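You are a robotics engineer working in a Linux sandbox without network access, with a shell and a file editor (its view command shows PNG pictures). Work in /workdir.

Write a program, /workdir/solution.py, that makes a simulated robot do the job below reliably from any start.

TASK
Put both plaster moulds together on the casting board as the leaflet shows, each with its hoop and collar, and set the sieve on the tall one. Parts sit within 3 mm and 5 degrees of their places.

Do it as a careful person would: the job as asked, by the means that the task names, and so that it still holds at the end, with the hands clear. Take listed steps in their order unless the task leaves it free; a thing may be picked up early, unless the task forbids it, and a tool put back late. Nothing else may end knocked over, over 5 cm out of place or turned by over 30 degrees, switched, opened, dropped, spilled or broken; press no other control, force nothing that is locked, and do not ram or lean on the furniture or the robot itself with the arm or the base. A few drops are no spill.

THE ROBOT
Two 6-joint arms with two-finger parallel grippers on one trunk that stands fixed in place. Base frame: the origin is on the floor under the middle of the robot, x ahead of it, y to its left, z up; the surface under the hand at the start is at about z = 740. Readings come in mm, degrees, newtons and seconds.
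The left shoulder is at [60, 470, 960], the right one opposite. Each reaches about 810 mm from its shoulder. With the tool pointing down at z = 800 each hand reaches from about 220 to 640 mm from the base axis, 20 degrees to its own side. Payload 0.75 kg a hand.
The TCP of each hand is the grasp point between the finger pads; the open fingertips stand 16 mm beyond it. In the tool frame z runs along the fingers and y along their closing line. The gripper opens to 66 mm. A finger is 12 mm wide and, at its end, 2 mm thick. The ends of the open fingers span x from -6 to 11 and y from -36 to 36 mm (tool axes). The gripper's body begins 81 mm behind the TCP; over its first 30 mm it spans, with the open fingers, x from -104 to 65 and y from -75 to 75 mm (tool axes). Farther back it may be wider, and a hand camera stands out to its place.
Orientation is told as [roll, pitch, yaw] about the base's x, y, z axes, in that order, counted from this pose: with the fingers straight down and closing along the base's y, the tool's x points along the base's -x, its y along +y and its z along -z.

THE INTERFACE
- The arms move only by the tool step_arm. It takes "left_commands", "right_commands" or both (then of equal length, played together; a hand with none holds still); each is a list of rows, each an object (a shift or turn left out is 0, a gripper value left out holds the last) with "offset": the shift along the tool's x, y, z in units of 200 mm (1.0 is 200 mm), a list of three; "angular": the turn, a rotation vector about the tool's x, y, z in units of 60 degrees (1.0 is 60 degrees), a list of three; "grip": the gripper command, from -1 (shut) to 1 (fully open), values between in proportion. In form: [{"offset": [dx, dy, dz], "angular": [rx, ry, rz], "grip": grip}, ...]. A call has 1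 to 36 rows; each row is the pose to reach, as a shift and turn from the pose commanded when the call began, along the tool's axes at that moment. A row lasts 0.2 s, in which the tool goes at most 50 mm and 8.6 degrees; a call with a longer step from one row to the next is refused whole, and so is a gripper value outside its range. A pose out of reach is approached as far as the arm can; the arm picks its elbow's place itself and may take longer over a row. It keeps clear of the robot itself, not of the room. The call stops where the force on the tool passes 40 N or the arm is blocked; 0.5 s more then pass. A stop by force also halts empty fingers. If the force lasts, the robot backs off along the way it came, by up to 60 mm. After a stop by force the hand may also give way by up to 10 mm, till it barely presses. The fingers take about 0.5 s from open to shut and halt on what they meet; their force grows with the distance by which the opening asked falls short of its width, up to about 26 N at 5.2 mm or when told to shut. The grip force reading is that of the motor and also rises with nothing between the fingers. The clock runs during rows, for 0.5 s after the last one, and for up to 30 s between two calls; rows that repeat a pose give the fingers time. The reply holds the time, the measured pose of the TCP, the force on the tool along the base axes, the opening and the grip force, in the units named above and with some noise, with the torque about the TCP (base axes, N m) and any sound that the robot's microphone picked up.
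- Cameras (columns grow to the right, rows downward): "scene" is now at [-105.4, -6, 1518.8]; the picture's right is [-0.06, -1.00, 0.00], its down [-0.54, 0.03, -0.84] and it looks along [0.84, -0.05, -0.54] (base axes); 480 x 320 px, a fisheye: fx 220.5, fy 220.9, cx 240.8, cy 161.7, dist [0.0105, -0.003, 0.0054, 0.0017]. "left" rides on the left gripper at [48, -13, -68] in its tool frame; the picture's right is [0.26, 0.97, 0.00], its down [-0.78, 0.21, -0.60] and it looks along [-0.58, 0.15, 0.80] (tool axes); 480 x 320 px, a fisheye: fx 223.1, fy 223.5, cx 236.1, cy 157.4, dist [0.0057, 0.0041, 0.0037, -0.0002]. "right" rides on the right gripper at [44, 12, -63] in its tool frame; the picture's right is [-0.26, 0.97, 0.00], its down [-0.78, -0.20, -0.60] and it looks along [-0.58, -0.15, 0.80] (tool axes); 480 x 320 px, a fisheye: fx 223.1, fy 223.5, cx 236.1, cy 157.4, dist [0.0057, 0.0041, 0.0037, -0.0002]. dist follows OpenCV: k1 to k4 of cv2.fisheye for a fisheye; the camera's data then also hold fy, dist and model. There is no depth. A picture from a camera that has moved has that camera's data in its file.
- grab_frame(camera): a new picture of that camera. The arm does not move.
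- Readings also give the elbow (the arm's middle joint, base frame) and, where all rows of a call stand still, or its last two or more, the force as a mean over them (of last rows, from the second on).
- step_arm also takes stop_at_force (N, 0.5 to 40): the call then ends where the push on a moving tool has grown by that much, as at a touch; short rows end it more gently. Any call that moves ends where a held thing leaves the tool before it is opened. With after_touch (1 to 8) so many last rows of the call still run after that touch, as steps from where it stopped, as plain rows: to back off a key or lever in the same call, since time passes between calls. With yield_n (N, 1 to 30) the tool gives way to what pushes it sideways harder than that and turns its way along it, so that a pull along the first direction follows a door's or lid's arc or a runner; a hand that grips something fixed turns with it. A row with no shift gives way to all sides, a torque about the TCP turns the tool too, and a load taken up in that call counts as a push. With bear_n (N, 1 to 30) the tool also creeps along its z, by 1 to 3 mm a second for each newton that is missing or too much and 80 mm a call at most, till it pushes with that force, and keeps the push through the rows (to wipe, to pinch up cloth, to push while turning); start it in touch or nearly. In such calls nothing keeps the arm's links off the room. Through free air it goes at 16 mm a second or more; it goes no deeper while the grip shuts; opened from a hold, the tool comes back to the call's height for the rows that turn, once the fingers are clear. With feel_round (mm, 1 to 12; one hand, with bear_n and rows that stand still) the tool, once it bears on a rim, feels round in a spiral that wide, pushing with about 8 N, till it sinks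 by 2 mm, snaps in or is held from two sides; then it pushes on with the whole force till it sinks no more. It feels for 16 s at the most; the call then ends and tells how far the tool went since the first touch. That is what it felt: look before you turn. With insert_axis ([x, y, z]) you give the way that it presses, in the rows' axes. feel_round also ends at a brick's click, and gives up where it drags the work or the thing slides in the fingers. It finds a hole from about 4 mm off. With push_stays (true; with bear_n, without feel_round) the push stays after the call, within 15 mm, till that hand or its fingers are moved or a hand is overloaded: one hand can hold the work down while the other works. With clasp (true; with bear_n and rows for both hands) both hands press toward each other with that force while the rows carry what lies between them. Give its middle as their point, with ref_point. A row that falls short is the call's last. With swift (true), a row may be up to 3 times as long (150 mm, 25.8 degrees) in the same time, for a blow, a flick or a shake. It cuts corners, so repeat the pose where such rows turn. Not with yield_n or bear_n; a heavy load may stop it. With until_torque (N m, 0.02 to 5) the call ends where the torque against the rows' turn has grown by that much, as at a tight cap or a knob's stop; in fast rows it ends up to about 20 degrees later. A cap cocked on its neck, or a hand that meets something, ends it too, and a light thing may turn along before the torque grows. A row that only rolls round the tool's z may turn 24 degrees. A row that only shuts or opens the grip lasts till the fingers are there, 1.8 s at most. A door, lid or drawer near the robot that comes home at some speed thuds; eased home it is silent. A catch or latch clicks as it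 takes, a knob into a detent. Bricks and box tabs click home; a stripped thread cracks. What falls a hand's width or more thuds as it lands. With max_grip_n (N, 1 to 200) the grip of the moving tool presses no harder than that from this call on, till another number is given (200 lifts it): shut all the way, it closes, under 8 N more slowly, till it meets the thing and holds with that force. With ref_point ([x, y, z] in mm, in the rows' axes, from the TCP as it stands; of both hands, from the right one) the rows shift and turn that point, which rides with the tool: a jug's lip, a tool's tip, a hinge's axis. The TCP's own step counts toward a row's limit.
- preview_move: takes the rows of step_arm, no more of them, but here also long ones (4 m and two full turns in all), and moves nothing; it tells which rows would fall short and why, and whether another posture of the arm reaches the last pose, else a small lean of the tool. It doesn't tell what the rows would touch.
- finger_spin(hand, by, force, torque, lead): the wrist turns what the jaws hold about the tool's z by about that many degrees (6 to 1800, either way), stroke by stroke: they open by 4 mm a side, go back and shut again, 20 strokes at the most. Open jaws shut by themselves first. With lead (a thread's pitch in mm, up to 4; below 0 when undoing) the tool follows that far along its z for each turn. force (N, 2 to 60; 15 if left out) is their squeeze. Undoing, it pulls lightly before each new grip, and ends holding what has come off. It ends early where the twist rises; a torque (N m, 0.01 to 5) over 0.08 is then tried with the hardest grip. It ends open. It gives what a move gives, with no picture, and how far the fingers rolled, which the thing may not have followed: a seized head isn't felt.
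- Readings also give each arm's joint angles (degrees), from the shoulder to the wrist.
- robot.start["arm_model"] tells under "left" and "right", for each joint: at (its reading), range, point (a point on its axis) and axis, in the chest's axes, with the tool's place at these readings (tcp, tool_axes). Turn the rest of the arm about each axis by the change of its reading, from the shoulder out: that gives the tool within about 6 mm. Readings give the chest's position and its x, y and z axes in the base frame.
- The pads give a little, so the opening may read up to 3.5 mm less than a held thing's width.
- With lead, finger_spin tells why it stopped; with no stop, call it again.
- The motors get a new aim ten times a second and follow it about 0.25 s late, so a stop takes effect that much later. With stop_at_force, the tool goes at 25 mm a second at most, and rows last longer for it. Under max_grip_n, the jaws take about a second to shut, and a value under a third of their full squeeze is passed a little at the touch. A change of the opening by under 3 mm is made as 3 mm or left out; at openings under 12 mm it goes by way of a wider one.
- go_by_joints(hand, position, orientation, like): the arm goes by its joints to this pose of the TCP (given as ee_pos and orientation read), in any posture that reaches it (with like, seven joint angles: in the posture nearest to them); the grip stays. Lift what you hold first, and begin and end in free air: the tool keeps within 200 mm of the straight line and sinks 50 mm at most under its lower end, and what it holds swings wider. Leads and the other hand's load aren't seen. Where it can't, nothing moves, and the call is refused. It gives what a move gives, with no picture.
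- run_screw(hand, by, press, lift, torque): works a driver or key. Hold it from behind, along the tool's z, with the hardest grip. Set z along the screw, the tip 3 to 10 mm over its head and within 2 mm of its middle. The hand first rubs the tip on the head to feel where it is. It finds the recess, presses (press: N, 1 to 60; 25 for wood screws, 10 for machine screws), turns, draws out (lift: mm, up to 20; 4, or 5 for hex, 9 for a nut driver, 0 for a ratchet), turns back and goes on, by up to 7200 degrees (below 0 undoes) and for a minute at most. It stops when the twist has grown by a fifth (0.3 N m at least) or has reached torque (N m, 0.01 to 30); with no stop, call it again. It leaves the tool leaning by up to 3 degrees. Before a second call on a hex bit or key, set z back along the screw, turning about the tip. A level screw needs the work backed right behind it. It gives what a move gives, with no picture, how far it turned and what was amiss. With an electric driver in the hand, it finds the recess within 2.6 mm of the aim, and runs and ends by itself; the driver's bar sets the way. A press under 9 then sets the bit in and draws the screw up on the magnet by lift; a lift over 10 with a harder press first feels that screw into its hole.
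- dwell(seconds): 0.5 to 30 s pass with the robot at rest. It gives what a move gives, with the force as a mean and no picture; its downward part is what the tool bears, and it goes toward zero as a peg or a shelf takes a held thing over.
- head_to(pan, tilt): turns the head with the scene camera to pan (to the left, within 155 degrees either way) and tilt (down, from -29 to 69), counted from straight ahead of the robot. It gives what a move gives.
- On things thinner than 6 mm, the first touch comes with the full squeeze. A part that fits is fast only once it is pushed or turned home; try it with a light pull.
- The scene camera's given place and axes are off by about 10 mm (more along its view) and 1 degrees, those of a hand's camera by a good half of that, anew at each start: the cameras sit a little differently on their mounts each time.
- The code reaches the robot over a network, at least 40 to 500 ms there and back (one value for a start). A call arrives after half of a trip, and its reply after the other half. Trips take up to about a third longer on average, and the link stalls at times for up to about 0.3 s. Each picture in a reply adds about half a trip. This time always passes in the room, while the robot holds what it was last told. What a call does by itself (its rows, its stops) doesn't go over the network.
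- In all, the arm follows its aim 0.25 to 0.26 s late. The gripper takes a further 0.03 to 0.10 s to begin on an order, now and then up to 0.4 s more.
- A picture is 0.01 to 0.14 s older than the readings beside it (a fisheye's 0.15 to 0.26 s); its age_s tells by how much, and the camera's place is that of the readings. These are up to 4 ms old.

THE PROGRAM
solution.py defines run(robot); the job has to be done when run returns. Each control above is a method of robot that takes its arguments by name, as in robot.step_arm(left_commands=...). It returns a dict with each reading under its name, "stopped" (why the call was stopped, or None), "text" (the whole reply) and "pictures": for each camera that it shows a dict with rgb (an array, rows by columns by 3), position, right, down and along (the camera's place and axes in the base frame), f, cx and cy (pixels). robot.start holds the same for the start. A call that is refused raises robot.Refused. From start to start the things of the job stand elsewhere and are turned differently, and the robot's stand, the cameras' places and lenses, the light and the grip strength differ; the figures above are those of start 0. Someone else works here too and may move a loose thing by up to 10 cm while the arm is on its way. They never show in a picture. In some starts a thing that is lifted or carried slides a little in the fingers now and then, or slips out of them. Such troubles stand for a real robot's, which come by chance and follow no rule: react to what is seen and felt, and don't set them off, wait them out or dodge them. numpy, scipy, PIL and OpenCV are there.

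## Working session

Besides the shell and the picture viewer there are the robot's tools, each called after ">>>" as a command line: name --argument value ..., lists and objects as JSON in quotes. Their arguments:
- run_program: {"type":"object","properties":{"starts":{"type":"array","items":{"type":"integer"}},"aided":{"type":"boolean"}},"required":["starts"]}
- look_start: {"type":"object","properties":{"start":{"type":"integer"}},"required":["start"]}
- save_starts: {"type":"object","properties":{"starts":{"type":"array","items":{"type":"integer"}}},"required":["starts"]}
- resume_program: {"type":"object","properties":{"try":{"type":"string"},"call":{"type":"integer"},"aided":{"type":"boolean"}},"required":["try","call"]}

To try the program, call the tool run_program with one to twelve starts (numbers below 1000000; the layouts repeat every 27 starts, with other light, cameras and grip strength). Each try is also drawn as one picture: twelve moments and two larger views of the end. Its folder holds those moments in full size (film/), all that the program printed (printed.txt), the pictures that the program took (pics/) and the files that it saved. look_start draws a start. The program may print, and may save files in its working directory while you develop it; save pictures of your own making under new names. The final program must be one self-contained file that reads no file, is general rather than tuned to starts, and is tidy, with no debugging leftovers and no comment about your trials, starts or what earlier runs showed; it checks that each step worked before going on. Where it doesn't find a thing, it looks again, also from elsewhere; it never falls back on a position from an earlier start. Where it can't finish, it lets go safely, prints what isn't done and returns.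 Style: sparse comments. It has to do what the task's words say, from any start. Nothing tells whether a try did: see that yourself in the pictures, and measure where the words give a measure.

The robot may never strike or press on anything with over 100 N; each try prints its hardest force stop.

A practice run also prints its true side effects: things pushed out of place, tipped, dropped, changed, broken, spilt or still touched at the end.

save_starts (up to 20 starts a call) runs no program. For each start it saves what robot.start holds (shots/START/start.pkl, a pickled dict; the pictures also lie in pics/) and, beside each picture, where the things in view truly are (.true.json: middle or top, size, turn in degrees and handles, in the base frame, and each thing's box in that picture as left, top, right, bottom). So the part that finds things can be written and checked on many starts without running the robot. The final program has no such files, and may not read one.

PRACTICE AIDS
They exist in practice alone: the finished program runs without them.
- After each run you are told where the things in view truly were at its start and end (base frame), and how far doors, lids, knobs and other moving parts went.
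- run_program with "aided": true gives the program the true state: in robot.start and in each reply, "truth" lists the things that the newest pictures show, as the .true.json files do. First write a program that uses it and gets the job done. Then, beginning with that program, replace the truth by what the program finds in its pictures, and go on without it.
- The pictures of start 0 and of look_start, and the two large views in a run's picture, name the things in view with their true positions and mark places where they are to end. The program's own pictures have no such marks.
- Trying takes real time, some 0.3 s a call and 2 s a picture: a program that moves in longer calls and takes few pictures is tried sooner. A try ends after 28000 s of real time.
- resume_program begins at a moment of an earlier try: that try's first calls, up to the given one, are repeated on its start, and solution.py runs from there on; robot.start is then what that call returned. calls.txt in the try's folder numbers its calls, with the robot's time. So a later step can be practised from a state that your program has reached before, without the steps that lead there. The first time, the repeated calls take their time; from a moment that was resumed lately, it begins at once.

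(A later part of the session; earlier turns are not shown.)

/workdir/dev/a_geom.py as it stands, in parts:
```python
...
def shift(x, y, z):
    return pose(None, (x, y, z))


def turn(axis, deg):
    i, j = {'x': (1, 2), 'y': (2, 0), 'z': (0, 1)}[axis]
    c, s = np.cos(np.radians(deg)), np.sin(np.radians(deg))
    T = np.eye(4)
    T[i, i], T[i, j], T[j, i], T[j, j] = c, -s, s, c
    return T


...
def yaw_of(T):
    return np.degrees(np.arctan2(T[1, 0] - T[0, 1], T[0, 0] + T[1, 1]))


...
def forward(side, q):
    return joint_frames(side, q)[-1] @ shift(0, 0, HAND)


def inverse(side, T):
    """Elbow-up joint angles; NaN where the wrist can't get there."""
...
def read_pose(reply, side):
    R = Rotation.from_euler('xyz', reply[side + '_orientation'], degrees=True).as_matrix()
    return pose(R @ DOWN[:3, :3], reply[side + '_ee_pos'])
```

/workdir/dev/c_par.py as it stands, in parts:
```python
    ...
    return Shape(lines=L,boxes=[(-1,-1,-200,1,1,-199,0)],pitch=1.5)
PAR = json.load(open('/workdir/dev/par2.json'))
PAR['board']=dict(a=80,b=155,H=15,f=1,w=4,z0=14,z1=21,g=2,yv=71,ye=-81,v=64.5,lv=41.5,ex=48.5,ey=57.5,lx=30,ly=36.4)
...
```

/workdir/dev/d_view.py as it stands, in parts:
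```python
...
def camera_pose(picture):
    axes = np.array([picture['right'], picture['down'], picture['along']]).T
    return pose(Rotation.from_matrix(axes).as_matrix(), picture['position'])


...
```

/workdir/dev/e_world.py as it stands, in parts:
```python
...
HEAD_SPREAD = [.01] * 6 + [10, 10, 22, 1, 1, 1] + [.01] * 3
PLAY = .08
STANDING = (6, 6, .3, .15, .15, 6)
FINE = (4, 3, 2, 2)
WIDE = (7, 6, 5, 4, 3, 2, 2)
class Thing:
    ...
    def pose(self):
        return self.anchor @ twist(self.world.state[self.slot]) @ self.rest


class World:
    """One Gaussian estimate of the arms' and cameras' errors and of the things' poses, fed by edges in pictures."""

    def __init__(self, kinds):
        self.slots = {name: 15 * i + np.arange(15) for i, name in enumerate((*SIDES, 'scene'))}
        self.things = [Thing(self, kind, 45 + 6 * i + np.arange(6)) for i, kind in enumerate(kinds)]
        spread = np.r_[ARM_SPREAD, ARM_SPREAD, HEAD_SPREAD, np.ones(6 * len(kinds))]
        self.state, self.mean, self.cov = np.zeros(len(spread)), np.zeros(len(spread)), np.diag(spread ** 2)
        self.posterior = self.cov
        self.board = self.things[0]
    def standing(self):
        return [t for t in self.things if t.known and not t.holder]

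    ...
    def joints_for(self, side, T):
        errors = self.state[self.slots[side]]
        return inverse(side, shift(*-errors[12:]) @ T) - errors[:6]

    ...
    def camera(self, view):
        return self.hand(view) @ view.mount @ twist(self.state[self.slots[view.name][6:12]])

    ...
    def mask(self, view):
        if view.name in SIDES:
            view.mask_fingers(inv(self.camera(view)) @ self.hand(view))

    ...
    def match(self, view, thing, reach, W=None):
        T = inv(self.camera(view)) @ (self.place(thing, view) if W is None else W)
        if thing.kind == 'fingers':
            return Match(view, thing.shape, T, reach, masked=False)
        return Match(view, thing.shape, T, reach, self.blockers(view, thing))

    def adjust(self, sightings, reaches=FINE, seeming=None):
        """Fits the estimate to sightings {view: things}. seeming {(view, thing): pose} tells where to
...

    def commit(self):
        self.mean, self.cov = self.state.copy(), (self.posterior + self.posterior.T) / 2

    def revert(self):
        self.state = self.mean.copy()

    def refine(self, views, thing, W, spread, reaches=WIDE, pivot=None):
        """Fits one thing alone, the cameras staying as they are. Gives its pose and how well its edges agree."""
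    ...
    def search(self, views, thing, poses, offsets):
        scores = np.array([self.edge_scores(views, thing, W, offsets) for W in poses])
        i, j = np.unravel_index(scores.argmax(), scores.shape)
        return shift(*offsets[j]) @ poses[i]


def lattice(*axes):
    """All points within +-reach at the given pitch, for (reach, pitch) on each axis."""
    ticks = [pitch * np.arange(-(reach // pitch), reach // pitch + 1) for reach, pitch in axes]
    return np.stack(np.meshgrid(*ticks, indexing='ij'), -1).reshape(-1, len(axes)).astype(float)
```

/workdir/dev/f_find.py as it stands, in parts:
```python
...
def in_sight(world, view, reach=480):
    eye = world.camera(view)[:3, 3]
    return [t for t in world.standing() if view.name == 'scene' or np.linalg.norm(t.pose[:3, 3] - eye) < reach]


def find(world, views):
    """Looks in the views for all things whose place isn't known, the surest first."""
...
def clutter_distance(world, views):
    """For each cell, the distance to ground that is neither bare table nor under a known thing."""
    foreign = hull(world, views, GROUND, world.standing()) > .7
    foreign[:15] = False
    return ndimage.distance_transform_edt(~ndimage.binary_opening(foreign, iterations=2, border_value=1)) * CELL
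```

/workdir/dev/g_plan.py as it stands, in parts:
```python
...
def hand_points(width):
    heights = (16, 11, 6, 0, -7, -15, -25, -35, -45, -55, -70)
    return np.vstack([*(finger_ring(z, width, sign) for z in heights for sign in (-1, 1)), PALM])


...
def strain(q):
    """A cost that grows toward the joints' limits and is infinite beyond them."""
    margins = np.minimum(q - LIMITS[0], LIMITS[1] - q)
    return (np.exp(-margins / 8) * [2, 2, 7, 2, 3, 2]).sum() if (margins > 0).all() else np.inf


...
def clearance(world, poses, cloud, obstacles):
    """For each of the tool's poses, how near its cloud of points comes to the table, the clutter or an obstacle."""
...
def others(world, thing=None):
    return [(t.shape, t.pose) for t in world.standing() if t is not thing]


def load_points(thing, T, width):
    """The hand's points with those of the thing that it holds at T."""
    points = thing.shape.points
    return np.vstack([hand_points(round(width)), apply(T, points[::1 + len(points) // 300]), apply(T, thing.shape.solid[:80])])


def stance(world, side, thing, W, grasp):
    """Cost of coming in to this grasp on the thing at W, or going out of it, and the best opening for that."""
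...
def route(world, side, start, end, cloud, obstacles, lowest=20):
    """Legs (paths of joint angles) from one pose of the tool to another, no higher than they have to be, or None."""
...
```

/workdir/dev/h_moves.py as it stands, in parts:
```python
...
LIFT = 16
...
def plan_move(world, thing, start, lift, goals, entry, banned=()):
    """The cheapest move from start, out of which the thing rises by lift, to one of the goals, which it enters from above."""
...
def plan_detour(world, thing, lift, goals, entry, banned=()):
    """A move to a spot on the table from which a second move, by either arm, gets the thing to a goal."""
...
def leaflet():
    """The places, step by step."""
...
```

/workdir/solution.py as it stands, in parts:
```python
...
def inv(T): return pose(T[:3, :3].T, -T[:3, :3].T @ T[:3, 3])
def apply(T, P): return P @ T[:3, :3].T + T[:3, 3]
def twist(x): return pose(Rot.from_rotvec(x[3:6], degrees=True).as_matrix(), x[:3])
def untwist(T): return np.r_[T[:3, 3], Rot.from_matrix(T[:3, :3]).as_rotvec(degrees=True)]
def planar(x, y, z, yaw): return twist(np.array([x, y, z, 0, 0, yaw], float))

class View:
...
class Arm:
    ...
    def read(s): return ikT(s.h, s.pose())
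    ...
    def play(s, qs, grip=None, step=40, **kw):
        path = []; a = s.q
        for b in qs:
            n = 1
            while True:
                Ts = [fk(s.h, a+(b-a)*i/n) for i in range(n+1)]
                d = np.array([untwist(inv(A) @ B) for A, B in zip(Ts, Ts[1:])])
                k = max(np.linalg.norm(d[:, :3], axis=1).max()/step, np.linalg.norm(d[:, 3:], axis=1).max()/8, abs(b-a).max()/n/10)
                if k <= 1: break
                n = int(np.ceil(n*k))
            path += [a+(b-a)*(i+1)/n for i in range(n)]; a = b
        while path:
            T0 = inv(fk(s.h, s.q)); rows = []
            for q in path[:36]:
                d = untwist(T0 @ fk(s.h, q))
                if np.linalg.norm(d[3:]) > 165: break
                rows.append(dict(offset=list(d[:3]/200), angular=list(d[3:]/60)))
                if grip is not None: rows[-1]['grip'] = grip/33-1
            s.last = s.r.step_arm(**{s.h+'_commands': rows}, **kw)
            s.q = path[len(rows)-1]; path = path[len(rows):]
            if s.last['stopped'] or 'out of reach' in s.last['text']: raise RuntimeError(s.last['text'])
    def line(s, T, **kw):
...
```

```bash
cd /workdir/dev
cat > i_arm.py <<'E'
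from h_moves import *


# -------------------------------------------------------------------- arms

PARK = np.array([0., -15, 115, 0, 80, 0])
ELBOW_SET = 11.31
SLACK = np.array([.04, .1, .06, .08, .08, .2])
FAST, SLOW, CREEP = 30, 8, 3


class Trouble(Exception):
    """A step didn't work; what was under way has to be planned anew."""


def slopes_of(function, q):
    return np.array([(function(q + .01 * e) - function(q)) * 100 for e in np.eye(6)]).T


def read_joints(reply, side):
    """The joint readings in this model's terms, sharpened by the finer reading of the tool's place."""
    r, back = reply[side + '_joint angles'], inv(read_pose(reply, side))
    q = np.array([-r[0], r[1] + ELBOW_SET, r[3] - ELBOW_SET, -r[4], r[5], -r[6]])

    def misfit(joints):
        return np.r_[untwist(back @ forward(side, joints)) * [.5, .5, .5, 1, 1, 1], joints - q]
    return q - np.linalg.lstsq(slopes_of(misfit, q), misfit(q), rcond=None)[0]


def row_length(A, B):
    x = untwist(inv(A) @ B)
    return max(np.linalg.norm(x[:3]), 5.5 * np.linalg.norm(x[3:]))


def eased(side, path, pace):
    """The path's joint angles, row by row: at most pace mm apart, and closer at both ends."""
    dense = [path[0], *(q for a, b in zip(path, path[1:]) for q in np.linspace(a, b, int(abs(b - a).max() / 3) + 2)[1:])]
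    steps = [max(row_length(forward(side, a), forward(side, b)), 4 * abs(b - a).max()) for a, b in zip(dense, dense[1:])]
    done = np.r_[0, np.cumsum(steps) + 1e-9]
    for n in itertools.count(2):
        speeds = np.minimum(pace, np.minimum(2 * 2.0 ** np.arange(n).clip(0, 9), 1.5 * 1.7 ** np.arange(n).clip(0, 9)[::-1]))
        if speeds.sum() >= done[-1]:
            marks = np.r_[0, np.cumsum(speeds)] * done[-1] / speeds.sum()
            return np.array([np.interp(marks, done, column) for column in np.transpose(dense)]).T


class Arm:
    """Drives an arm by joint angles, allowing for the friction and sag that keep each joint short of its command."""

    def __init__(self, robot, world, side):
        self.robot, self.world, self.side = robot, world, side
        self.mount = inv(read_pose(robot.start, side)) @ camera_pose(robot.start['pictures'][side])
        self.learnt, self.play, self.way = np.zeros((2, 6)), np.zeros(6), np.ones(6)
        self.note(robot.start)
        self.resync()

    def note(self, reply):
        self.joints, self.width = read_joints(reply, self.side), reply[self.side + '_grip_width']

    @property
    def tool(self):
        return self.world.tool(self.side, self.joints + self.play)

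    def lag(self, q, way):
        """Reading minus command where the joints come to rest from moving that way."""
        reach = UPPER * np.sin(np.radians(q[1])) + FORE * np.sin(np.radians(q[1] + q[2]))
        rising = np.array([-.17, .0016 * reach - .5, -.12, -.25, -.25, -.25]) + self.learnt[0]
        falling = np.array([.17, .0052 * reach, .7, .25, .25, .25]) + self.learnt[1]
        return (rising + falling) / 2 + way * (rising - falling) / 2

    def resync(self):
        """Rows count from the pose last commanded, so this makes that pose known."""
        self.command = self.joints - self.lag(self.joints, 0)
        T = forward(self.side, self.command)
        angles = Rotation.from_matrix((T @ DOWN)[:3, :3]).as_euler('xyz', degrees=True)
        self.note(self.robot.go_by_joints(hand=self.side, position=T[:3, 3].tolist(), orientation=angles.tolist()))

    def send(self, commands, grip=None, **options):
        rows, last = [], self.command
        for q in commands:
            n = int(row_length(forward(self.side, last), forward(self.side, q)) / 42) + 1
            rows, last = rows + list(np.linspace(last, q, n + 1)[1:]), q
        while rows:
            back = inv(forward(self.side, self.command))
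            twists = (untwist(back @ forward(self.side, q)) for q in rows[:36])
            twists = list(itertools.takewhile(lambda x: np.linalg.norm(x[3:]) < 165, twists))
            extra = {} if grip is None else {'grip': grip / 33 - 1}
            call = [dict(offset=(x[:3] / 200).tolist(), angular=(x[3:] / 60).tolist(), **extra) for x in twists]
            reply = self.robot.step_arm(**{self.side + '_commands': call}, **options)
            self.note(reply)
            self.command, rows = rows[len(call) - 1], rows[len(call):]
            if reply['stopped'] or 'out of reach' in reply['text'] or 'would meet' in reply['text']:
                self.resync()
                raise Trouble(f"the {self.side} arm was stopped ({reply['stopped'] or 'short of its aim'})")

    def follow(self, path, pace, free=True, **options):
        """Goes along a path of joint angles that begins about where the arm is; in free air it learns the lag."""
        path = eased(self.side, path, pace)
        path += np.outer(np.linspace(1, 0, len(path)), self.joints - path[0])
        at, command, commands, driven = self.joints, self.command, [], np.zeros(6, bool)
        for k, q in enumerate(path):
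            ahead = path[min(k + 2, len(path) - 1)] - at
            turns = (ahead * self.way < -SLACK) & ((q - at) * self.way < SLACK / 4)
            self.way = np.where(turns, -self.way, self.way)
            moves = turns | (ahead * self.way > SLACK * ~driven)
            at = np.where(moves & ((q - at) * self.way > 0), q, at)
            command, driven = np.where(moves, at - self.lag(at, self.way), command), driven | moves
            commands.append(command)
        self.send(commands, **options)
        if free:
            self.learnt[(self.way < 0).astype(int), range(6)] += np.clip(self.joints - at, -.6, .6) * driven * (.5 if pace > SLOW else .9)

    def line(self, T, pace=SLOW, **options):
        x = untwist(inv(self.tool) @ T)
        steps = np.linspace(0, 1, int(np.linalg.norm(x[:3]) / 5) + 2)
        path = np.array([self.world.joints_for(self.side, self.tool @ twist(x * s)) for s in steps]) - self.play
        if np.isnan(path).any() or abs(np.diff(path, axis=0)).max() > 30:
            raise Trouble('out of reach')
        self.follow(path, pace, **options)

    def miss(self, T, point, q=None):
        """How a point of the tool has to shift, and the tool to turn, to get to T (base axes)."""
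        A = self.world.tool(self.side, (self.joints if q is None else q) + self.play)
        return np.r_[apply(T, point) - apply(A, point), untwist(T @ inv(A))[3:]]

    def settle(self, T, point=(0, 0, 0), tolerance=.5, height=4):
        """Brings a point of the tool over its place: the smaller the miss, the fewer of the stiff big joints are moved."""
        for _ in range(7):
            miss = self.miss(T, point)
            aside, tilt = np.hypot(*miss[:2]), np.hypot(*miss[3:5])
            if abs(miss[2]) > height or aside > 8:
                used = [0, 1, 2, 3, 4, 5]
            elif aside > 2.5 or tilt > 1.3:
                used = [0, 2, 3, 4, 5]
            elif aside > tolerance or abs(miss[5]) > tolerance:
                used = [3, 4, 5]
            else:
                return
            weights, step = np.array([1, 1, 1 if 1 in used else .1, .7, .7, 1]), np.zeros(6)
            J = slopes_of(lambda q: self.miss(T, point, q), self.joints)[:, used] * weights[:, None]
            step[used] = -np.linalg.solve(J.T @ J + .02 * np.eye(len(used)), J.T @ (miss * weights))
            self.follow([self.joints, self.joints + step], CREEP)

    def relax(self):
        """Takes the push off whatever the hand touches."""
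        self.send([self.joints - self.lag(self.joints, 0)])

    def grip(self, width):
        self.send([self.command] * 2, grip=width)
E
cat > j_job.py <<'E'
from i_arm import *


# ----------------------------------------------------------------- the job

# x, y, z, heading and lean of the left hand's views of the table; the right one's are mirrored.
SURVEY = [(440, 90, 975, 0, 0), (440, 190, 960, -90, 12), (500, 70, 960, -160, 22), (310, 100, 1000, 10, -5),
          (540, 170, 965, 15, 15), (330, 400, 985, 10, -10), (530, 420, 970, 0, 0), (480, 560, 975, -80, 0)]
IN_HAND = (2, 2, 2, 2, 3, 2)
SET_DOWN = (1.5, 1.5, 1.5, 1.2, 1.2, 1.5)
NUDGED = (.7, .7, .3, .3, .3, .7)


def viewpoint(side, x, y, z, heading, lean):
    bearing = np.degrees(np.arctan2(y - SHOULDER[side][1], x - SHOULDER[side][0]))
    return planar(x, y, z, bearing) @ turn('y', -lean) @ turn('z', heading - bearing) @ DOWN


class Job:
    def __init__(self, robot):
        self.robot, self.steps = robot, leaflet()
        self.places = [place for step in self.steps for place in step]
        self.world = World(['board', 'fingers', 'fingers', *(place.kind for place in self.places)])
        self.parts = self.world.things[3:]
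        self.arms = {side: Arm(robot, self.world, side) for side in SIDES}

    # Seeing

    def picture(self, name):
        reply = self.robot.dwell(seconds=1.0)
        for arm in self.arms.values():
            arm.note(reply)
        picture = self.robot.grab_frame(camera=name)['pictures'][name]
        view = View(name, picture, self.arms[name].mount, self.arms[name].width) if name in SIDES else View(name, picture)
        self.world.mask(view)
        return view

    def survey(self):
        for arm in self.arms.values():
            arm.follow([arm.joints, PARK], FAST)
        self.robot.head_to(pan=0, tilt=50)
        views = [self.picture('scene')]
        for (side, arm), sign in zip(self.arms.items(), (1, -1)):
            for x, y, z, heading, lean in SURVEY:
                arm.follow([arm.joints, inverse(side, viewpoint(side, x, sign * y, z, sign * heading, lean))], FAST)
                views.append(self.picture(side))
            arm.follow([arm.joints, PARK], FAST)
        self.calibrate(views)
        find(self.world, views)
        self.world.commit()
        self.world.clutter = clutter_distance(self.world, views)
        self.world.field = cv2.convexHull(np.vstack([apply(t.pose, t.shape.points)[:, :2] for t in self.world.standing()]).astype(np.float32))

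    def calibrate(self, views):
        """Finds the board, and by it and by the fingers how the arms and the cameras really sit."""
        world, board, scene = self.world, self.world.board, views[0]
        W = world.search([scene], board, [planar(500, 0, TABLE, yaw) for yaw in range(-12, 13, 4)], lattice((130, 4), (160, 4), (0, 1)))
        W, _ = world.refine([scene], board, W, (10, 10, 10, 1, 1, 5), (3, 2, 2))
        board.put(planar(W[0, 3], W[1, 3], TABLE, yaw_of(W)), (25, 25, .01, .01, .01, 3))
        seeming = {(scene, board): W}
        for fingers, side in zip(world.things[1:3], SIDES):
            own = [view for view in views if view.name == side][:5]
            fingers.put(np.eye(4), (.2, .1, .2, .02, .02, .02), side)
            offsets = lattice((16, 1.5), (16, 1.5), (42, 3)) @ world.camera(own[0])[:3, :3].T
            W, _ = world.refine(own[:1], fingers, world.search(own[:1], fingers, [world.hand(own[0])], offsets), (5, 5, 5, 1, 1, 1))
            world.adjust({own[0]: [fingers]}, FINE, {(own[0], fingers): W})
            world.commit()
            for view in own:
                world.mask(view)
                W = world.search([view], board, [board.pose @ turn('z', yaw) for yaw in range(-12, 13, 3)], lattice((66, 3), (66, 3), (0, 1)))
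                W, agreed = world.refine([view], board, W, (20, 20, 20, 4, 4, 4), (8, 7, 6, 5, 4, 3, 3, 2))
                if agreed > .55:
                    seeming[view, board] = W
        world.adjust({view: [board] for view, _ in seeming}, (2, 3, 2, 2), seeming)
        for view in views:
            world.mask(view)

    def look(self, arm, reaches=FINE):
        """Brings the estimate up to date with a picture from this hand; tells how well each thing in it agrees."""
        world, view = self.world, self.picture(arm.side)
        world.age()
        things = [t for t in self.parts if t.holder == arm.side] + in_sight(world, view, 380)
        world.adjust({view: things}, reaches)
        matches = {t: world.match(view, t, 2) for t in things}
        agreement = {t: m.agreed / m.seen for t, m in matches.items() if m.seen > 25}
        if min(agreement.values(), default=1) < .3:
            world.revert()
            world.adjust({view: [t for t in things if agreement.get(t, 0) >= .3]}, reaches)
        world.commit()
        arm.play, self.view = view.play, view
        return agreement

    # Moving

    def load(self, arm):
        return next((t for t in self.parts if t.holder == arm.side), None)

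    def travel(self, arm, T):
        world, thing = self.world, self.load(arm)
        cloud = load_points(thing, thing.pose, arm.width) if thing else hand_points(min(round(arm.width), 66))
        legs = route(world, arm.side, arm.tool, T, cloud, others(world))
        if legs is None:
            raise Trouble('no clear way')
        for k, leg in enumerate(legs):
            arm.follow(leg, FAST if len(leg) == 3 else 14)

    def park(self, arm):
        if abs(arm.joints - PARK).max() > 5:
            self.travel(arm, self.world.tool(arm.side, PARK))

    def lookout(self, arm, T):
        """A pose from which the hand sees the surroundings of T."""
        for distance in (110, 90, 70, 50):
            for U in (T @ shift(0, 0, -distance), shift(0, 0, distance) @ T):
                if strain(self.world.joints_for(arm.side, U)) < 8 and clearance(self.world, [U], hand_points(66), others(self.world))[0] > 14:
                    return U
        return None

    def pick(self, move, lift):
        world, arm, thing, grasp = self.world, self.arms[move.side], move.thing, move.grasp
        opening = stance(world, arm.side, thing, thing.pose, grasp)[1]
        above = self.lookout(arm, thing.pose @ grasp.pose)
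        if above is not None:
            self.travel(arm, above)
            arm.grip(opening)
            self.look(arm, WIDE)
        arm.grip(opening)
        self.travel(arm, thing.pose @ grasp.pose @ shift(0, 0, -grasp.back))
        self.look(arm)
        T = thing.pose @ grasp.pose
        arm.settle(T @ shift(0, 0, -grasp.back), tolerance=1)
        arm.line(shift(0, 0, 1) @ T)
        arm.settle(T, tolerance=.7, height=1.5)
        arm.grip(grasp.width + 1)
        arm.grip(0)
        if abs(arm.width - grasp.width + 1) > 4:
            arm.grip(opening)
            arm.line(arm.tool @ shift(0, 0, -grasp.back))
            raise Trouble(f'the fingers missed the {thing.kind}')
        thing.put(inv(arm.tool) @ thing.pose, IN_HAND, arm.side)
        arm.line(shift(0, 0, lift + 2) @ arm.tool)
        self.look(arm, WIDE)

    def put(self, move, goal, entry, seat):
        """Takes the held thing over goal(), lowers it and lets go; seat is the shift by which it is eased home."""
        world, arm, thing = self.world, self.arms[move.side], move.thing
        point = apply(thing.pose, thing.shape.middle * [1, 1, 0])

        def hand(rise, home=0):
            return shift(0, 0, rise) @ goal() @ shift(-seat * (1 - home), 0, 0) @ inv(thing.pose)
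        self.travel(arm, hand(entry + 6))
        thing.put(thing.pose, IN_HAND, arm.side)
        self.look(arm, WIDE)
        arm.line(hand(entry), CREEP)
        arm.settle(hand(entry), point)
        self.look(arm)
        arm.settle(hand(entry), point)
        arm.line(shift(0, 0, arm.miss(hand(-3), point)[2]) @ arm.tool, CREEP, free=False)
        self.seated = arm.miss(hand(0), point)
        arm.relax()
        thing.put(arm.tool @ thing.pose, SET_DOWN)
        opening = stance(world, arm.side, thing, move.goal, move.grasp)[1] or move.grasp.openings[0]
        arm.grip(opening)
        arm.line(arm.tool @ shift(0, 0, -move.grasp.back))
        self.look(arm, WIDE)

    def fill(self, place):
        world = self.world
        spare = [t for t in self.parts if t.kind == place.kind and t.known and all(t is not p.thing for p in self.places)]
        goals = place.goals(world)
        moves = [plan_move(world, t, t.pose, LIFT, goals, place.entry) for t in spare]
        move = min(filter(None, moves), key=lambda move: move.cost, default=None)
        if move is None or move.cost > 9:
            detour = plan_detour(world, spare[0], LIFT, goals, place.entry)
            if detour and (not move or detour.cost + 2 < move.cost):
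                self.park(self.arms[SIDES[detour.side == 'left']])
                self.pick(detour, LIFT)
                self.put(detour, lambda: detour.goal, LIFT, 0)
                return self.fill(place)
        self.park(self.arms[SIDES[move.side == 'left']])
        k = next(k for k, goal in enumerate(goals) if goal is move.goal)
        self.pick(move, LIFT)
        self.put(move, lambda: place.goals(world)[k], place.entry, -.8 * (move.thing.shape.span < 3))
        place.thing = move.thing

    def run(self):
        self.survey()
        for place in self.places:
            self.fill(place)
        for arm in self.arms.values():
            self.park(arm)


def run(robot):
    Job(robot).run()
E
python3 - <<'E'
s=open('e_world.py').read()
s=s.replace('''    def commit(self):''','''    def age(self):
        """Lets the estimate grow a little less sure, so that the newest pictures count most."""
        drift = np.zeros(len(self.state))
        for side in SIDES:
            drift[self.slots[side]] = DRIFT
        for thing in self.standing():
            drift[thing.slot] = .1, .1, .02, .01, .01, .05
        self.cov = self.cov + np.diag(drift ** 2)

    def commit(self):''').replace("PLAY = .08\n","DRIFT = [.01] * 6 + [.02] * 3 + [.01] * 3 + [.03] * 3\nPLAY = .08\n")
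open('e_world.py','w').write(s)
E
cat > z_dev.py <<'E'
from j_job import *
import pickle, traceback
np.set_printoptions(suppress=True, linewidth=220, precision=1)
LOG = []; T0 = time.time(); DEV = dict(truth=[], n=0, t=0, calls=0)
def say(*a): print(f"[{DEV['calls']} {DEV['t']:.0f}s]", *a, flush=True)
class Rec:
    def __init__(s, r): s.r = r; s.start = r.start; s.Refused = r.Refused
    def __getattr__(s, name):
        f = getattr(s.r, name)
        def g(**kw):
            rep = f(**kw); DEV['calls'] += 1; DEV['t'] = rep.get('time', DEV['t'])
            if rep.get('truth'): DEV['truth'] = rep['truth']
            tx = rep.get('text', '')
            if rep.get('stopped') or 'sound' in tx or 'out of reach' in tx or 'would meet' in tx: say('TEXT', name, rep.get('stopped'), [l for l in tx.split('\n') if not l.startswith(('left_', 'right_', 'chest', 'head', 'time'))])
            LOG.append((name, kw, dict(rep))); return rep
        return g
def overlay(w, v, label, s=2):
    im = cv2.resize(v.rgb.astype(np.uint8), None, fx=s, fy=s, interpolation=cv2.INTER_CUBIC)
    for t in w.things:
        if t.known and t.holder in (None, v.name) and t.kind != 'fingers':
            m = w.match(v, t, 2); uv = m.spots - m.offsets[:, None] * m.normals
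            for u in (uv + .5) * s - .5: cv2.circle(im, (int(round(u[0] * 8)), int(round(u[1] * 8))), 7, (255, 0, 255) if t.holder else (0, 255, 0), -1, cv2.LINE_AA, 3)
    im = np.ascontiguousarray(im if v.name == 'scene' else im[::-1, ::-1]); cv2.putText(im, label, (3, 18), 0, .7, (255, 255, 0), 2); return im
def truth_of(t, W):
    c = [(np.linalg.norm(np.array(x['centre']) - apply(W, t.shape.middle)), i) for i, x in enumerate(DEV['truth']) if KIND.get(x['name']) == t.kind]
    return DEV['truth'][min(c)[1]] if c else None
def wrapm(cls, name):
    def deco(f):
        old = getattr(cls, name); setattr(cls, name, lambda self, *a, **k: f(old, self, *a, **k))
    return deco
@wrapm(Job, 'look')
def _(old, job, arm, *a, **k):
    w = job.world; before = {t: t.pose for t in job.parts if t.known}
    r = old(job, arm, *a, **k); DEV['n'] += 1
    s = ' '.join(f'{t.kind[:2]}{"*" if t.holder else ""}:{q:.2f}' for t, q in r.items())
    say(f'look{DEV["n"]}', s, 'play', np.array2string(arm.play, precision=2))
    for t in before:
        if t.known:
            d = untwist(inv(before[t] @ shift(*t.shape.middle)) @ t.pose @ shift(*t.shape.middle))
            if t.holder or abs(d).max() > .8: say('     moved', t.kind, d)
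    cv2.imwrite(f'v{DEV["n"]:03d}.jpg', overlay(w, job.view, str(DEV['n']))[..., ::-1]); return r
@wrapm(Arm, 'follow')
def _(old, arm, path, pace, *a, **k):
    q0 = arm.joints; old(arm, path, pace, *a, **k); T = arm.world.tool(arm.side, path[-1] + arm.play)
    if DEV.get('verbose'): say('   follow', pace, 'dq', np.array2string(path[-1] - q0, precision=2), 'err', np.array2string(arm.joints - path[-1], precision=2), 'miss', arm.miss(T, (0, 0, 0))[:3])
@wrapm(Arm, 'settle')
def _(old, arm, T, point=(0, 0, 0), *a, **k):
    m = arm.miss(T, point); c = DEV['calls']; old(arm, T, point, *a, **k); say('  settle', m, '->', arm.miss(T, point), DEV['calls'] - c)
@wrapm(Job, 'pick')
def _(old, job, move, *a, **k):
    say('PICK', move.thing.kind, move.side, 'at', apply(move.thing.pose, move.thing.shape.middle), 'lean %.0f w %.1f cost %.1f' % (np.degrees(np.arccos(-move.grasp.pose[2, 2])), move.grasp.width, move.cost), 'to', move.goal[:3, 3], f'real {time.time()-T0:.0f}')
    old(job, move, *a, **k); say('  width', job.arms[move.side].width, 'inhand-nominal', untwist(move.thing.pose @ move.grasp.pose))
@wrapm(Job, 'put')
def _(old, job, move, goal, *a, **k):
    old(job, move, goal, *a, **k); t = move.thing; x = truth_of(t, t.pose)
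    say('  PUT seated', job.seated, 'error', untwist(inv(goal()) @ t.pose), 'est', apply(t.pose, t.shape.middle), 'truth', x and {k: x[k] for k in x if k not in ('name', 'box', 'size', 'handles')})
@wrapm(Job, 'survey')
def _(old, job):
    old(job); say('survey', f'real {time.time()-T0:.0f}', 'board', untwist(job.world.board.pose), [(t.kind, round(getattr(t, 'merit', 0), 2)) for t in job.parts]); DEV['verbose'] = 1
    for h in SIDES: say(job.world.state[job.world.slots[h]])
_run = run
def run(robot):
    try: _run(Rec(robot))
    except Exception: say(traceback.format_exc())
    pickle.dump(dict(start=robot.start, log=LOG), open('log.pkl', 'wb')); say(f'end real {time.time()-T0:.0f}')
E
cat > build.py <<'E'
import sys,re,json
mods='a_geom b_shape c_par d_view e_world f_find g_plan h_moves i_arm j_job'.split()+([] if 'final' in sys.argv else ['z_dev'])
out=''
for m in mods:
    s=open(f'/workdir/dev/{m}.py').read(); s=re.sub(r'^from [a-z]_\w+ import \*\n','',s,flags=re.M)
    if m=='c_par':
        import c_par
        s=s[:s.index('PAR = json')]+'PAR = '+repr(c_par.PAR)+'\n'+s[s.index('BUILD = '):]
    out+=s
open('/workdir/solution.py','w').write(out)
E
python3 build.py; python3 -c "
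import sys; sys.path.insert(0,'/workdir'); import solution"; python3 -c "
import pickle; D=pickle.load(open('../runs/010_start127/log.pkl','rb')); print(D['log'][3]['last']['text']); print(D['start']['truth'][:2] if 'truth' in D['start'] else None)"
```

```text
time: 24.9
left_ee_pos: [498.0, 73.1, 951.9]
left_orientation: [18.6, 9.5, -158.0]
left_wrist_force: [-10.3, 9.3, -2.0]
left_mean force: [-10.49, 9.56, -2.63]
left_moment: [-0.1, -0.17, 0.03]
left_grip_width: 66.0
left_finger_force: 0.0
left_joint angles: [42.2, 35.2, 0.0, 60.9, -0.2, 63.0, -117.3]
left_elbow: [223.9, 320.9, 1171.1]
right_ee_pos: [261.7, -543.7, 998.8]
right_orientation: [0.0, 1.0, -19.9]
right_wrist_force: [2.2, -0.7, 0.3]
right_mean force: [3.25, -0.79, 0.2]
right_moment: [0.03, 0.06, -0.01]
right_grip_width: 66.0
right_finger_force: 0.0
right_joint angles: [-20.1, -25.7, 0.0, 126.7, 0.0, 79.9, -0.3]
right_elbow: [-12.0, -444.1, 1255.9]
chest position: [0.1, -0.1, 959.7]
chest axes: [[1.0, 0.0, 0.0], [0.0, 1.0, 0.0], [0.0, 0.0, 1.0]]
head pan, tilt: [0.1, 49.9]
[{'name': 'vase mould foot', 'centre': [575.0, 240.0, 756.0], 'size': [118.0, 118.0, 32.0], 'yaw': -82.0, 'tilt': 0, 'foot_top_z': [740.0, 772.0]}, {'name': 'vase mould quarter', 'centre': [350.0, 411.0, 790.0], 'size': [69.0, 34.0, 100.0], 'yaw': 99.0, 'tilt': 0, 'foot_top_z': [740.0, 840.0]}]
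```

>>> run_program --starts '[19]' --aided true

```text
start 19: the program ran to its end; ended at 1 s after 2 calls; force stops 0; side effects: none; picture: runs/011_start19/film.png
truly, at the start (base frame, mm): vase mould foot middle [575.0, 240.0, 756.0], turned -82.0 degrees; vase mould quarter middle [350.0, 411.0, 790.0], turned 99.0 degrees; vase mould quarter middle [313.0, 305.0, 790.0], turned 119.0 degrees; vase mould quarter middle [295.0, 87.0, 790.0], turned 120.0 degrees; vase mould quarter middle [306.0, -109.0, 790.0], turned 47.0 degrees; red hoop middle [604.0, 423.0, 748.0], turned -65.0 degrees; vase mould collar middle [403.0, 201.0, 755.0], turned 93.0 degrees; yellow slip sieve middle [686.0, -467.0, 757.0], turned 40.0 degrees; egg cup mould foot middle [597.0, -300.0, 756.0], turned -80.0 degrees; egg cup mould half middle [317.0, -13.0, 770.0], turned -59.0 degrees; egg cup mould half middle [311.0, -299.0, 770.0], turned -85.0 degrees; blue hoop middle [425.0, -421.0, 748.0], turned -133.0 degrees; egg cup mould collar middle [326.0, -198.0, 752.0], turned 95.0 degrees
truly, at the end (base frame, mm): vase mould foot middle [575.0, 240.0, 756.0], turned -82.0 degrees; vase mould quarter middle [350.0, 411.0, 790.0], turned 99.0 degrees; vase mould quarter middle [313.0, 305.0, 790.0], turned 119.0 degrees; vase mould quarter middle [295.0, 87.0, 790.0], turned 120.0 degrees; vase mould quarter middle [306.0, -109.0, 790.0], turned 47.0 degrees; red hoop middle [604.0, 423.0, 748.0], turned -65.0 degrees; vase mould collar middle [403.0, 201.0, 755.0], turned 93.0 degrees; yellow slip sieve middle [686.0, -467.0, 757.0], turned 40.0 degrees; egg cup mould foot middle [597.0, -300.0, 756.0], turned -80.0 degrees; egg cup mould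 half middle [317.0, -13.0, 770.0], turned -59.0 degrees; egg cup mould half middle [311.0, -299.0, 770.0], turned -85.0 degrees; blue hoop middle [425.0, -421.0, 748.0], turned -133.0 degrees; egg cup mould collar middle [326.0, -198.0, 752.0], turned 95.0 degrees
[1 1s] Traceback (most recent call last):
  File "solution.py", line 1362, in run
    try: _run(Rec(robot))
         ~~~~^^^^^^^^^^^^
  File "solution.py", line 1300, in run
    Job(robot).run()
    ~~~^^^^^^^
  File "solution.py", line 1130, in __init__
    self.arms = {side: Arm(robot, self.world, side) for side in SIDES}
                       ~~~^^^^^^^^^^^^^^^^^^^^^^^^^
  File "solution.py", line 1012, in __init__
    self.resync()
    ~~~~~~~~~~~^^
  File "solution.py", line 1033, in resync
    self.note(self.robot.go_by_joints(hand=self.side, position=T[:3, 3].tolist(), orientation=angles.tolist()))
              ~~~~~~~~~~~~~~~~~~~~~~~^^^^^^^^^^^^^^^^^^^^^^^^^^^^^^^^^^^^^^^^^^^^^^^^^^^^^^^^^^^^^^^^^^^^^^^^^
  File "solution.py", line 1310, in g
    rep = f(**kw); DEV['calls'] += 1; DEV['t'] = rep.get('time', DEV['t'])
           ~~~~~~~~~~~~^^
Refused: it found no way there; nothing moved

[1 1s] end real 1
```

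```bash
cd /workdir/dev; python3 - <<'E'
s=open('i_arm.py').read()
a=s.index('    def resync'); b=s.index('    def send')
s=s[:a]+'''    def resync(self):
        """Rows count from the pose last commanded; a short move upward by the joints makes that pose known."""
        for rise in (3, 5, 8):
            q = self.joints - [0, rise, 0, 0, 0, 0]
            T = forward(self.side, q)
            angles = Rotation.from_matrix((T @ DOWN)[:3, :3]).as_euler('xyz', degrees=True)
            try:
                self.note(self.robot.go_by_joints(hand=self.side, position=T[:3, 3].tolist(), orientation=angles.tolist()))
            except self.robot.Refused:
                continue
            self.command, self.synced = q, True
            return

'''+s[b:]
s=s.replace("""        self.note(robot.start)
        self.resync()""","""        self.note(robot.start)
        self.command, self.synced = self.joints - self.lag(self.joints, 0), False
        self.resync()""").replace("""                self.resync()
                raise""","""                self.command, self.synced = self.joints - self.lag(self.joints, 0), False
                raise""")
open('i_arm.py','w').write(s)
E
python3 build.py
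```

```text
(no output)
```

>>> run_program --starts '[19]' --aided true

```text
start 19: the program ran to its end; ended at 85 s after 36 calls; force stops 0; side effects: none; picture: runs/012_start19/film.png
truly, at the start (base frame, mm): vase mould foot middle [575.0, 240.0, 756.0], turned -82.0 degrees; vase mould quarter middle [350.0, 411.0, 790.0], turned 99.0 degrees; vase mould quarter middle [313.0, 305.0, 790.0], turned 119.0 degrees; vase mould quarter middle [295.0, 87.0, 790.0], turned 120.0 degrees; vase mould quarter middle [306.0, -109.0, 790.0], turned 47.0 degrees; red hoop middle [604.0, 423.0, 748.0], turned -65.0 degrees; vase mould collar middle [403.0, 201.0, 755.0], turned 93.0 degrees; yellow slip sieve middle [686.0, -467.0, 757.0], turned 40.0 degrees; egg cup mould foot middle [597.0, -300.0, 756.0], turned -80.0 degrees; egg cup mould half middle [317.0, -13.0, 770.0], turned -59.0 degrees; egg cup mould half middle [311.0, -299.0, 770.0], turned -85.0 degrees; blue hoop middle [425.0, -421.0, 748.0], turned -133.0 degrees; egg cup mould collar middle [326.0, -198.0, 752.0], turned 95.0 degrees
truly, at the end (base frame, mm): vase mould foot middle [575.0, 240.0, 756.0], turned -82.0 degrees; vase mould quarter middle [350.0, 411.0, 790.0], turned 99.0 degrees; vase mould quarter middle [313.0, 305.0, 790.0], turned 119.0 degrees; vase mould quarter middle [295.0, 87.0, 790.0], turned 120.0 degrees; vase mould quarter middle [306.0, -109.0, 790.0], turned 47.0 degrees; red hoop middle [604.0, 423.0, 748.0], turned -65.0 degrees; vase mould collar middle [403.0, 201.0, 755.0], turned 93.0 degrees; yellow slip sieve middle [686.0, -467.0, 757.0], turned 40.0 degrees; egg cup mould foot middle [597.0, -300.0, 756.0], turned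 -80.0 degrees; egg cup mould half middle [317.0, -13.0, 770.0], turned -59.0 degrees; egg cup mould half middle [311.0, -299.0, 770.0], turned -85.0 degrees; blue hoop middle [425.0, -421.0, 748.0], turned -133.0 degrees; egg cup mould collar middle [326.0, -198.0, 752.0], turned 95.0 degrees
[33 85s] TEXT step_arm None ['right hand out of reach, approached as far as the arm can: row 17 (row 17: the arm is stretched; short by 22.0 mm and 7.0 degrees)', "right joints allow a turn about the tool's z of: [140.0, -200.0]"]
[33 85s] Traceback (most recent call last):
  File "solution.py", line 1369, in run
    try: _run(Rec(robot))
         ~~~~^^^^^^^^^^^^
  File "solution.py", line 1307, in run
    Job(robot).run()
    ~~~~~~~~~~~~~~^^
  File "solution.py", line 1299, in run
    self.survey()
    ~~~~~~~~~~~^^
  File "solution.py", line 1335, in <lambda>
    old = getattr(cls, name); setattr(cls, name, lambda self, *a, **k: f(old, self, *a, **k))
                                                                       ~^^^^^^^^^^^^^^^^^^^^
  File "solution.py", line 1365, in _
    old(job); say('survey', f'real {time.time()-T0:.0f}', 'board', untwist(job.world.board.pose), [(t.kind, round(getattr(t, 'merit', 0), 2)) for t in job.parts]); DEV['verbose'] = 1
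    ~~~^^^^^
  File "solution.py", line 1157, in survey
    arm.follow([arm.joints, inverse(side, viewpoint(side, x, sign * y, z, sign * heading, lean))], FAST)
    ~~~~~~~~~~^^^^^^^^^^^^^^^^^^^^^^^^^^^^^^^^^^^^^^^^^^^^^^^^^^^^^^^^^^^^^^^^^^^^^^^^^^^^^^^^^^^^^^^^^^
  File "solution.py", line 1335, in <lambda>
    old = getattr(cls, name); setattr(cls, name, lambda self, *a, **k: f(old, self, *a, **k))
                                                                       ~^^^^^^^^^^^^^^^^^^^^
  File "solution.py", line 1350, in _
    q0 = arm.joints; old(arm, path, pace, *a, **k); T = arm.world.tool(arm.side, path[-1] + arm.play)
                     ~~~^^^^^^^^^^^^^^^^^^^^^^^^^^
  File "solution.py", line 1073, in follow
    self.send(commands, **options)
    ~~~~~~~~~^^^^^^^^^^^^^^^^^^^^^
  File "solution.py", line 1058, in send
    raise Trouble(f"the {self.side} arm was stopped ({reply['stopped'] or 'short of its aim'})")
<run_path>.Trouble: the right arm was stopped (short of its aim)

[33 85s] end real 44
```

```bash
cd /workdir/dev; cat > t24.py <<'E'
from z_dev import *
D=pickle.load(open(sys.argv[1] if (sys:=__import__('sys')) else 0,'rb'))
for i,(n,kw,r) in enumerate(D['log']):
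    if n in('step_arm','go_by_joints'):
        h=kw.get('hand') or ('left' if 'left_commands' in kw else 'right')
        print(i,n,h,len(kw.get(h+'_commands',[])),r['time'],read_joints(r,h),r[h+'_joint angles'],kw.get('position',''))
for h,sg in zip(SIDES,(1,-1)): print([inverse(h,viewpoint(h,x,sg*y,z,sg*hd,l)) for x,y,z,hd,l in SURVEY[:3]])
E
python3 t24.py ../runs/012_start19/log.pkl; cat ../runs/012_start19/calls.txt | head -8
```

```text
0 go_by_joints left 0 0.8 [-50.5  20.   70.   -0.1  90.  -50.4] [50.5, 8.8, 0.0, 81.3, 0.1, 90.0, 50.4] [314.5182799358445, 160.6833324909311, 1063.5484495257253]
1 step_arm left 20 6.1 [ -0.1 -14.8 114.9   0.2  80.1   0.1] [0.1, -26.1, 0.0, 126.2, -0.2, 80.1, -0.1] 
2 step_arm right 22 11.4 [-13.9  15.4  33.1  45.  143.4 -38.9] [59.0, 40.4, 0.0, 24.7, -74.8, 110.9, 50.4] 
6 step_arm left 24 20.2 [-45.   51.4  34.2  -0.3  94.6 -45.3] [45.0, 40.2, 0.0, 45.5, 0.3, 94.6, 45.3] 
9 step_arm left 26 28.1 [-36.2  27.2  77.5  -0.   63.4  53.9] [36.2, 16.0, 0.0, 88.8, 0.0, 63.4, -53.9] 
12 step_arm left 22 35.4 [-42.4  46.2  49.   -0.   62.9 117.9] [42.4, 34.9, 0.0, 60.3, 0.0, 62.9, -117.9] 
15 step_arm left 35 45.1 [-55.4  33.3  60.5   0.3  89.7 -56.4] [55.4, 22.0, 0.0, 71.8, -0.3, 89.7, 56.4] 
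16 step_arm left 6 47.0 [-56.   32.4  61.3   0.   91.3 -65.6] [56.0, 21.1, 0.0, 72.6, 0.0, 91.3, 65.6] 
19 step_arm left 17 53.1 [-31.9  44.9  48.8   0.   71.4 -47.1] [31.9, 33.6, 0.0, 60.1, 0.0, 71.4, 47.1] 
22 step_arm left 20 59.8 [-14.5   4.9 101.1   0.1  83.8 -24.7] [14.5, -6.4, 0.0, 112.4, -0.1, 83.8, 24.7] 
25 step_arm left 16 65.7 [-6.2 35.2 62.5 -0.  82.2 -6.4] [6.2, 23.9, 0.0, 73.8, 0.0, 82.2, 6.3] 
28 step_arm left 24 73.1 [12.  26.4 75.1 -0.1 78.3 92.1] [-12.0, 15.1, 0.0, 86.4, 0.1, 78.3, -92.1] 
31 step_arm left 24 80.6 [ -0.1 -15.  115.1   0.2  80.1   0.1] [0.1, -26.3, 0.0, 126.4, -0.2, 80.1, -0.1] 
32 step_arm right 36 84.9 [  8.9   6.1  31.9  -3.4 211.6 -32.4] [40.9, 37.0, 0.0, 14.2, 28.9, 108.6, 28.4] 
[array([-45. ,  51.2,  34.4,   0. ,  94.4, -45. ]), array([-36.4,  27.3,  77.4,  -0. ,  63.3,  53.6]), array([-42.3,  46.3,  48.7,  -0. ,  63. , 117.7])]
[array([45. , 51.2, 34.4, -0. , 94.4, 45. ]), array([ 36.4,  27.3,  77.4,   0. ,  63.3, -53.6]), array([  42.3,   46.3,   48.7,    0. ,   63. , -117.7])]
1 0.8 s go_by_joints
2 6.1 s step_arm
3 11.4 s step_arm
4 12.7 s head_to
5 14.4 s dwell
6 14.7 s grab_frame
7 20.2 s step_arm
8 21.9 s dwell
```

```bash
cd /workdir/dev; python3 - <<'E'
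from z_dev import *
for n in list(range(0,30,1)):
    s=pickle.load(open(f'../shots/{n}/start.pkl','rb'))
    if n<4 or n==19: print(n,*[(s[h+'_ee_pos'],s[h+'_joint angles'],inverse(h,read_pose(s,h))) for h in SIDES],sep='\n  ')
D=pickle.load(open('../runs/010_start127/log.pkl','rb'))
for l in D['log'][9:13]: print(l['last']['right_joint angles'],inverse('right',read_pose(l['last'],'right')))
E
```

```text
0
  ([385.7, 221.5, 996.1], [37.4, 11.0, 0.0, 88.1, 0.0, 81.6, 37.2], array([-37.4,  22.2,  76.8,   0. ,  81.6, -37.3]))
  ([436.0, -742.2, 955.0], [-35.9, 23.1, 0.0, 78.0, -0.1, 79.6, -35.9], array([-35.9,  34.3,  66.8,  -0. ,  79.6, -35.9]))
1
  ([349.8, 230.6, 1049.8], [39.6, 3.6, 0.0, 87.6, 0.0, 89.4, 39.6], array([-39.6,  14.8,  76.4,   0.1,  89.4, -39.6]))
  ([285.3, -54.7, 1062.1], [61.6, 24.8, 0.0, 54.7, -0.1, 101.2, 61.5], array([ 61.6,  36. ,  43.5,  -0.2, 101.2,  61.6]))
2
  ([344.9, 237.6, 1083.1], [39.3, 2.1, 0.0, 83.1, -0.1, 95.3, 39.2], array([-39.3,  13.3,  71.9,   0.1,  95.3, -39.2]))
  ([348.6, -60.6, 988.8], [54.8, 30.5, 0.0, 59.4, 0.0, 90.9, 54.7], array([54.8, 41.7, 48.2,  0.1, 90.8, 54.7]))
3
  ([271.8, 102.6, 1074.5], [60.1, 13.7, 0.0, 69.2, 0.0, 97.8, 60.0], array([-60. ,  24.9,  58. ,  -0. ,  97.8, -60. ]))
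  ([343.2, -239.4, 1035.6], [39.2, 1.6, 0.0, 92.8, 0.0, 86.2, 39.2], array([39.2, 12.9, 81.5, -0.1, 86.2, 39.2]))
19
  ([317.5, 157.0, 1042.4], [50.5, 9.4, 0.0, 81.3, 0.0, 89.9, 50.4], array([-50.6,  20.6,  70.2,   0. ,  89.8, -50.5]))
  ([339.0, -102.0, 1013.1], [52.8, 21.3, 0.0, 69.7, 0.0, 89.8, 52.7], array([52.9, 32.5, 58.5, -0. , 89.7, 52.8]))
[44.7, 40.6, 0.0, 45.7, 0.1, 94.8, 44.9] [44.7 51.7 34.6  0.1 94.7 44.9]
[36.5, 18.6, 0.0, 88.4, -0.2, 63.8, -53.2] [ 36.5  29.8  77.1  -0.1  63.8 -53.3]
[42.0, 35.7, 0.0, 60.4, -0.1, 63.0, -117.7] [  42.    46.9   49.1   -0.    63.  -117.7]
[55.7, 23.8, 0.0, 72.0, 0.1, 91.4, 65.3] [55.6 35.  60.8  0.1 91.4 65.3]
```

```bash
cd /workdir/dev; python3 - <<'E'
s=open('i_arm.py').read()
s=s.replace("""    r, back = reply[side + '_joint angles'], inv(read_pose(reply, side))
    q = np.array([-r[0], r[1] + ELBOW_SET, r[3] - ELBOW_SET, -r[4], r[5], -r[6]])""","""    r, back, sign = reply[side + '_joint angles'], inv(read_pose(reply, side)), 1 if side == 'right' else -1
    q = np.array([sign * r[0], r[1] + ELBOW_SET, r[3] - ELBOW_SET, sign * r[4], r[5], sign * r[6]])""")
open('i_arm.py','w').write(s)
E
python3 build.py
```

```text
(no output)
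```

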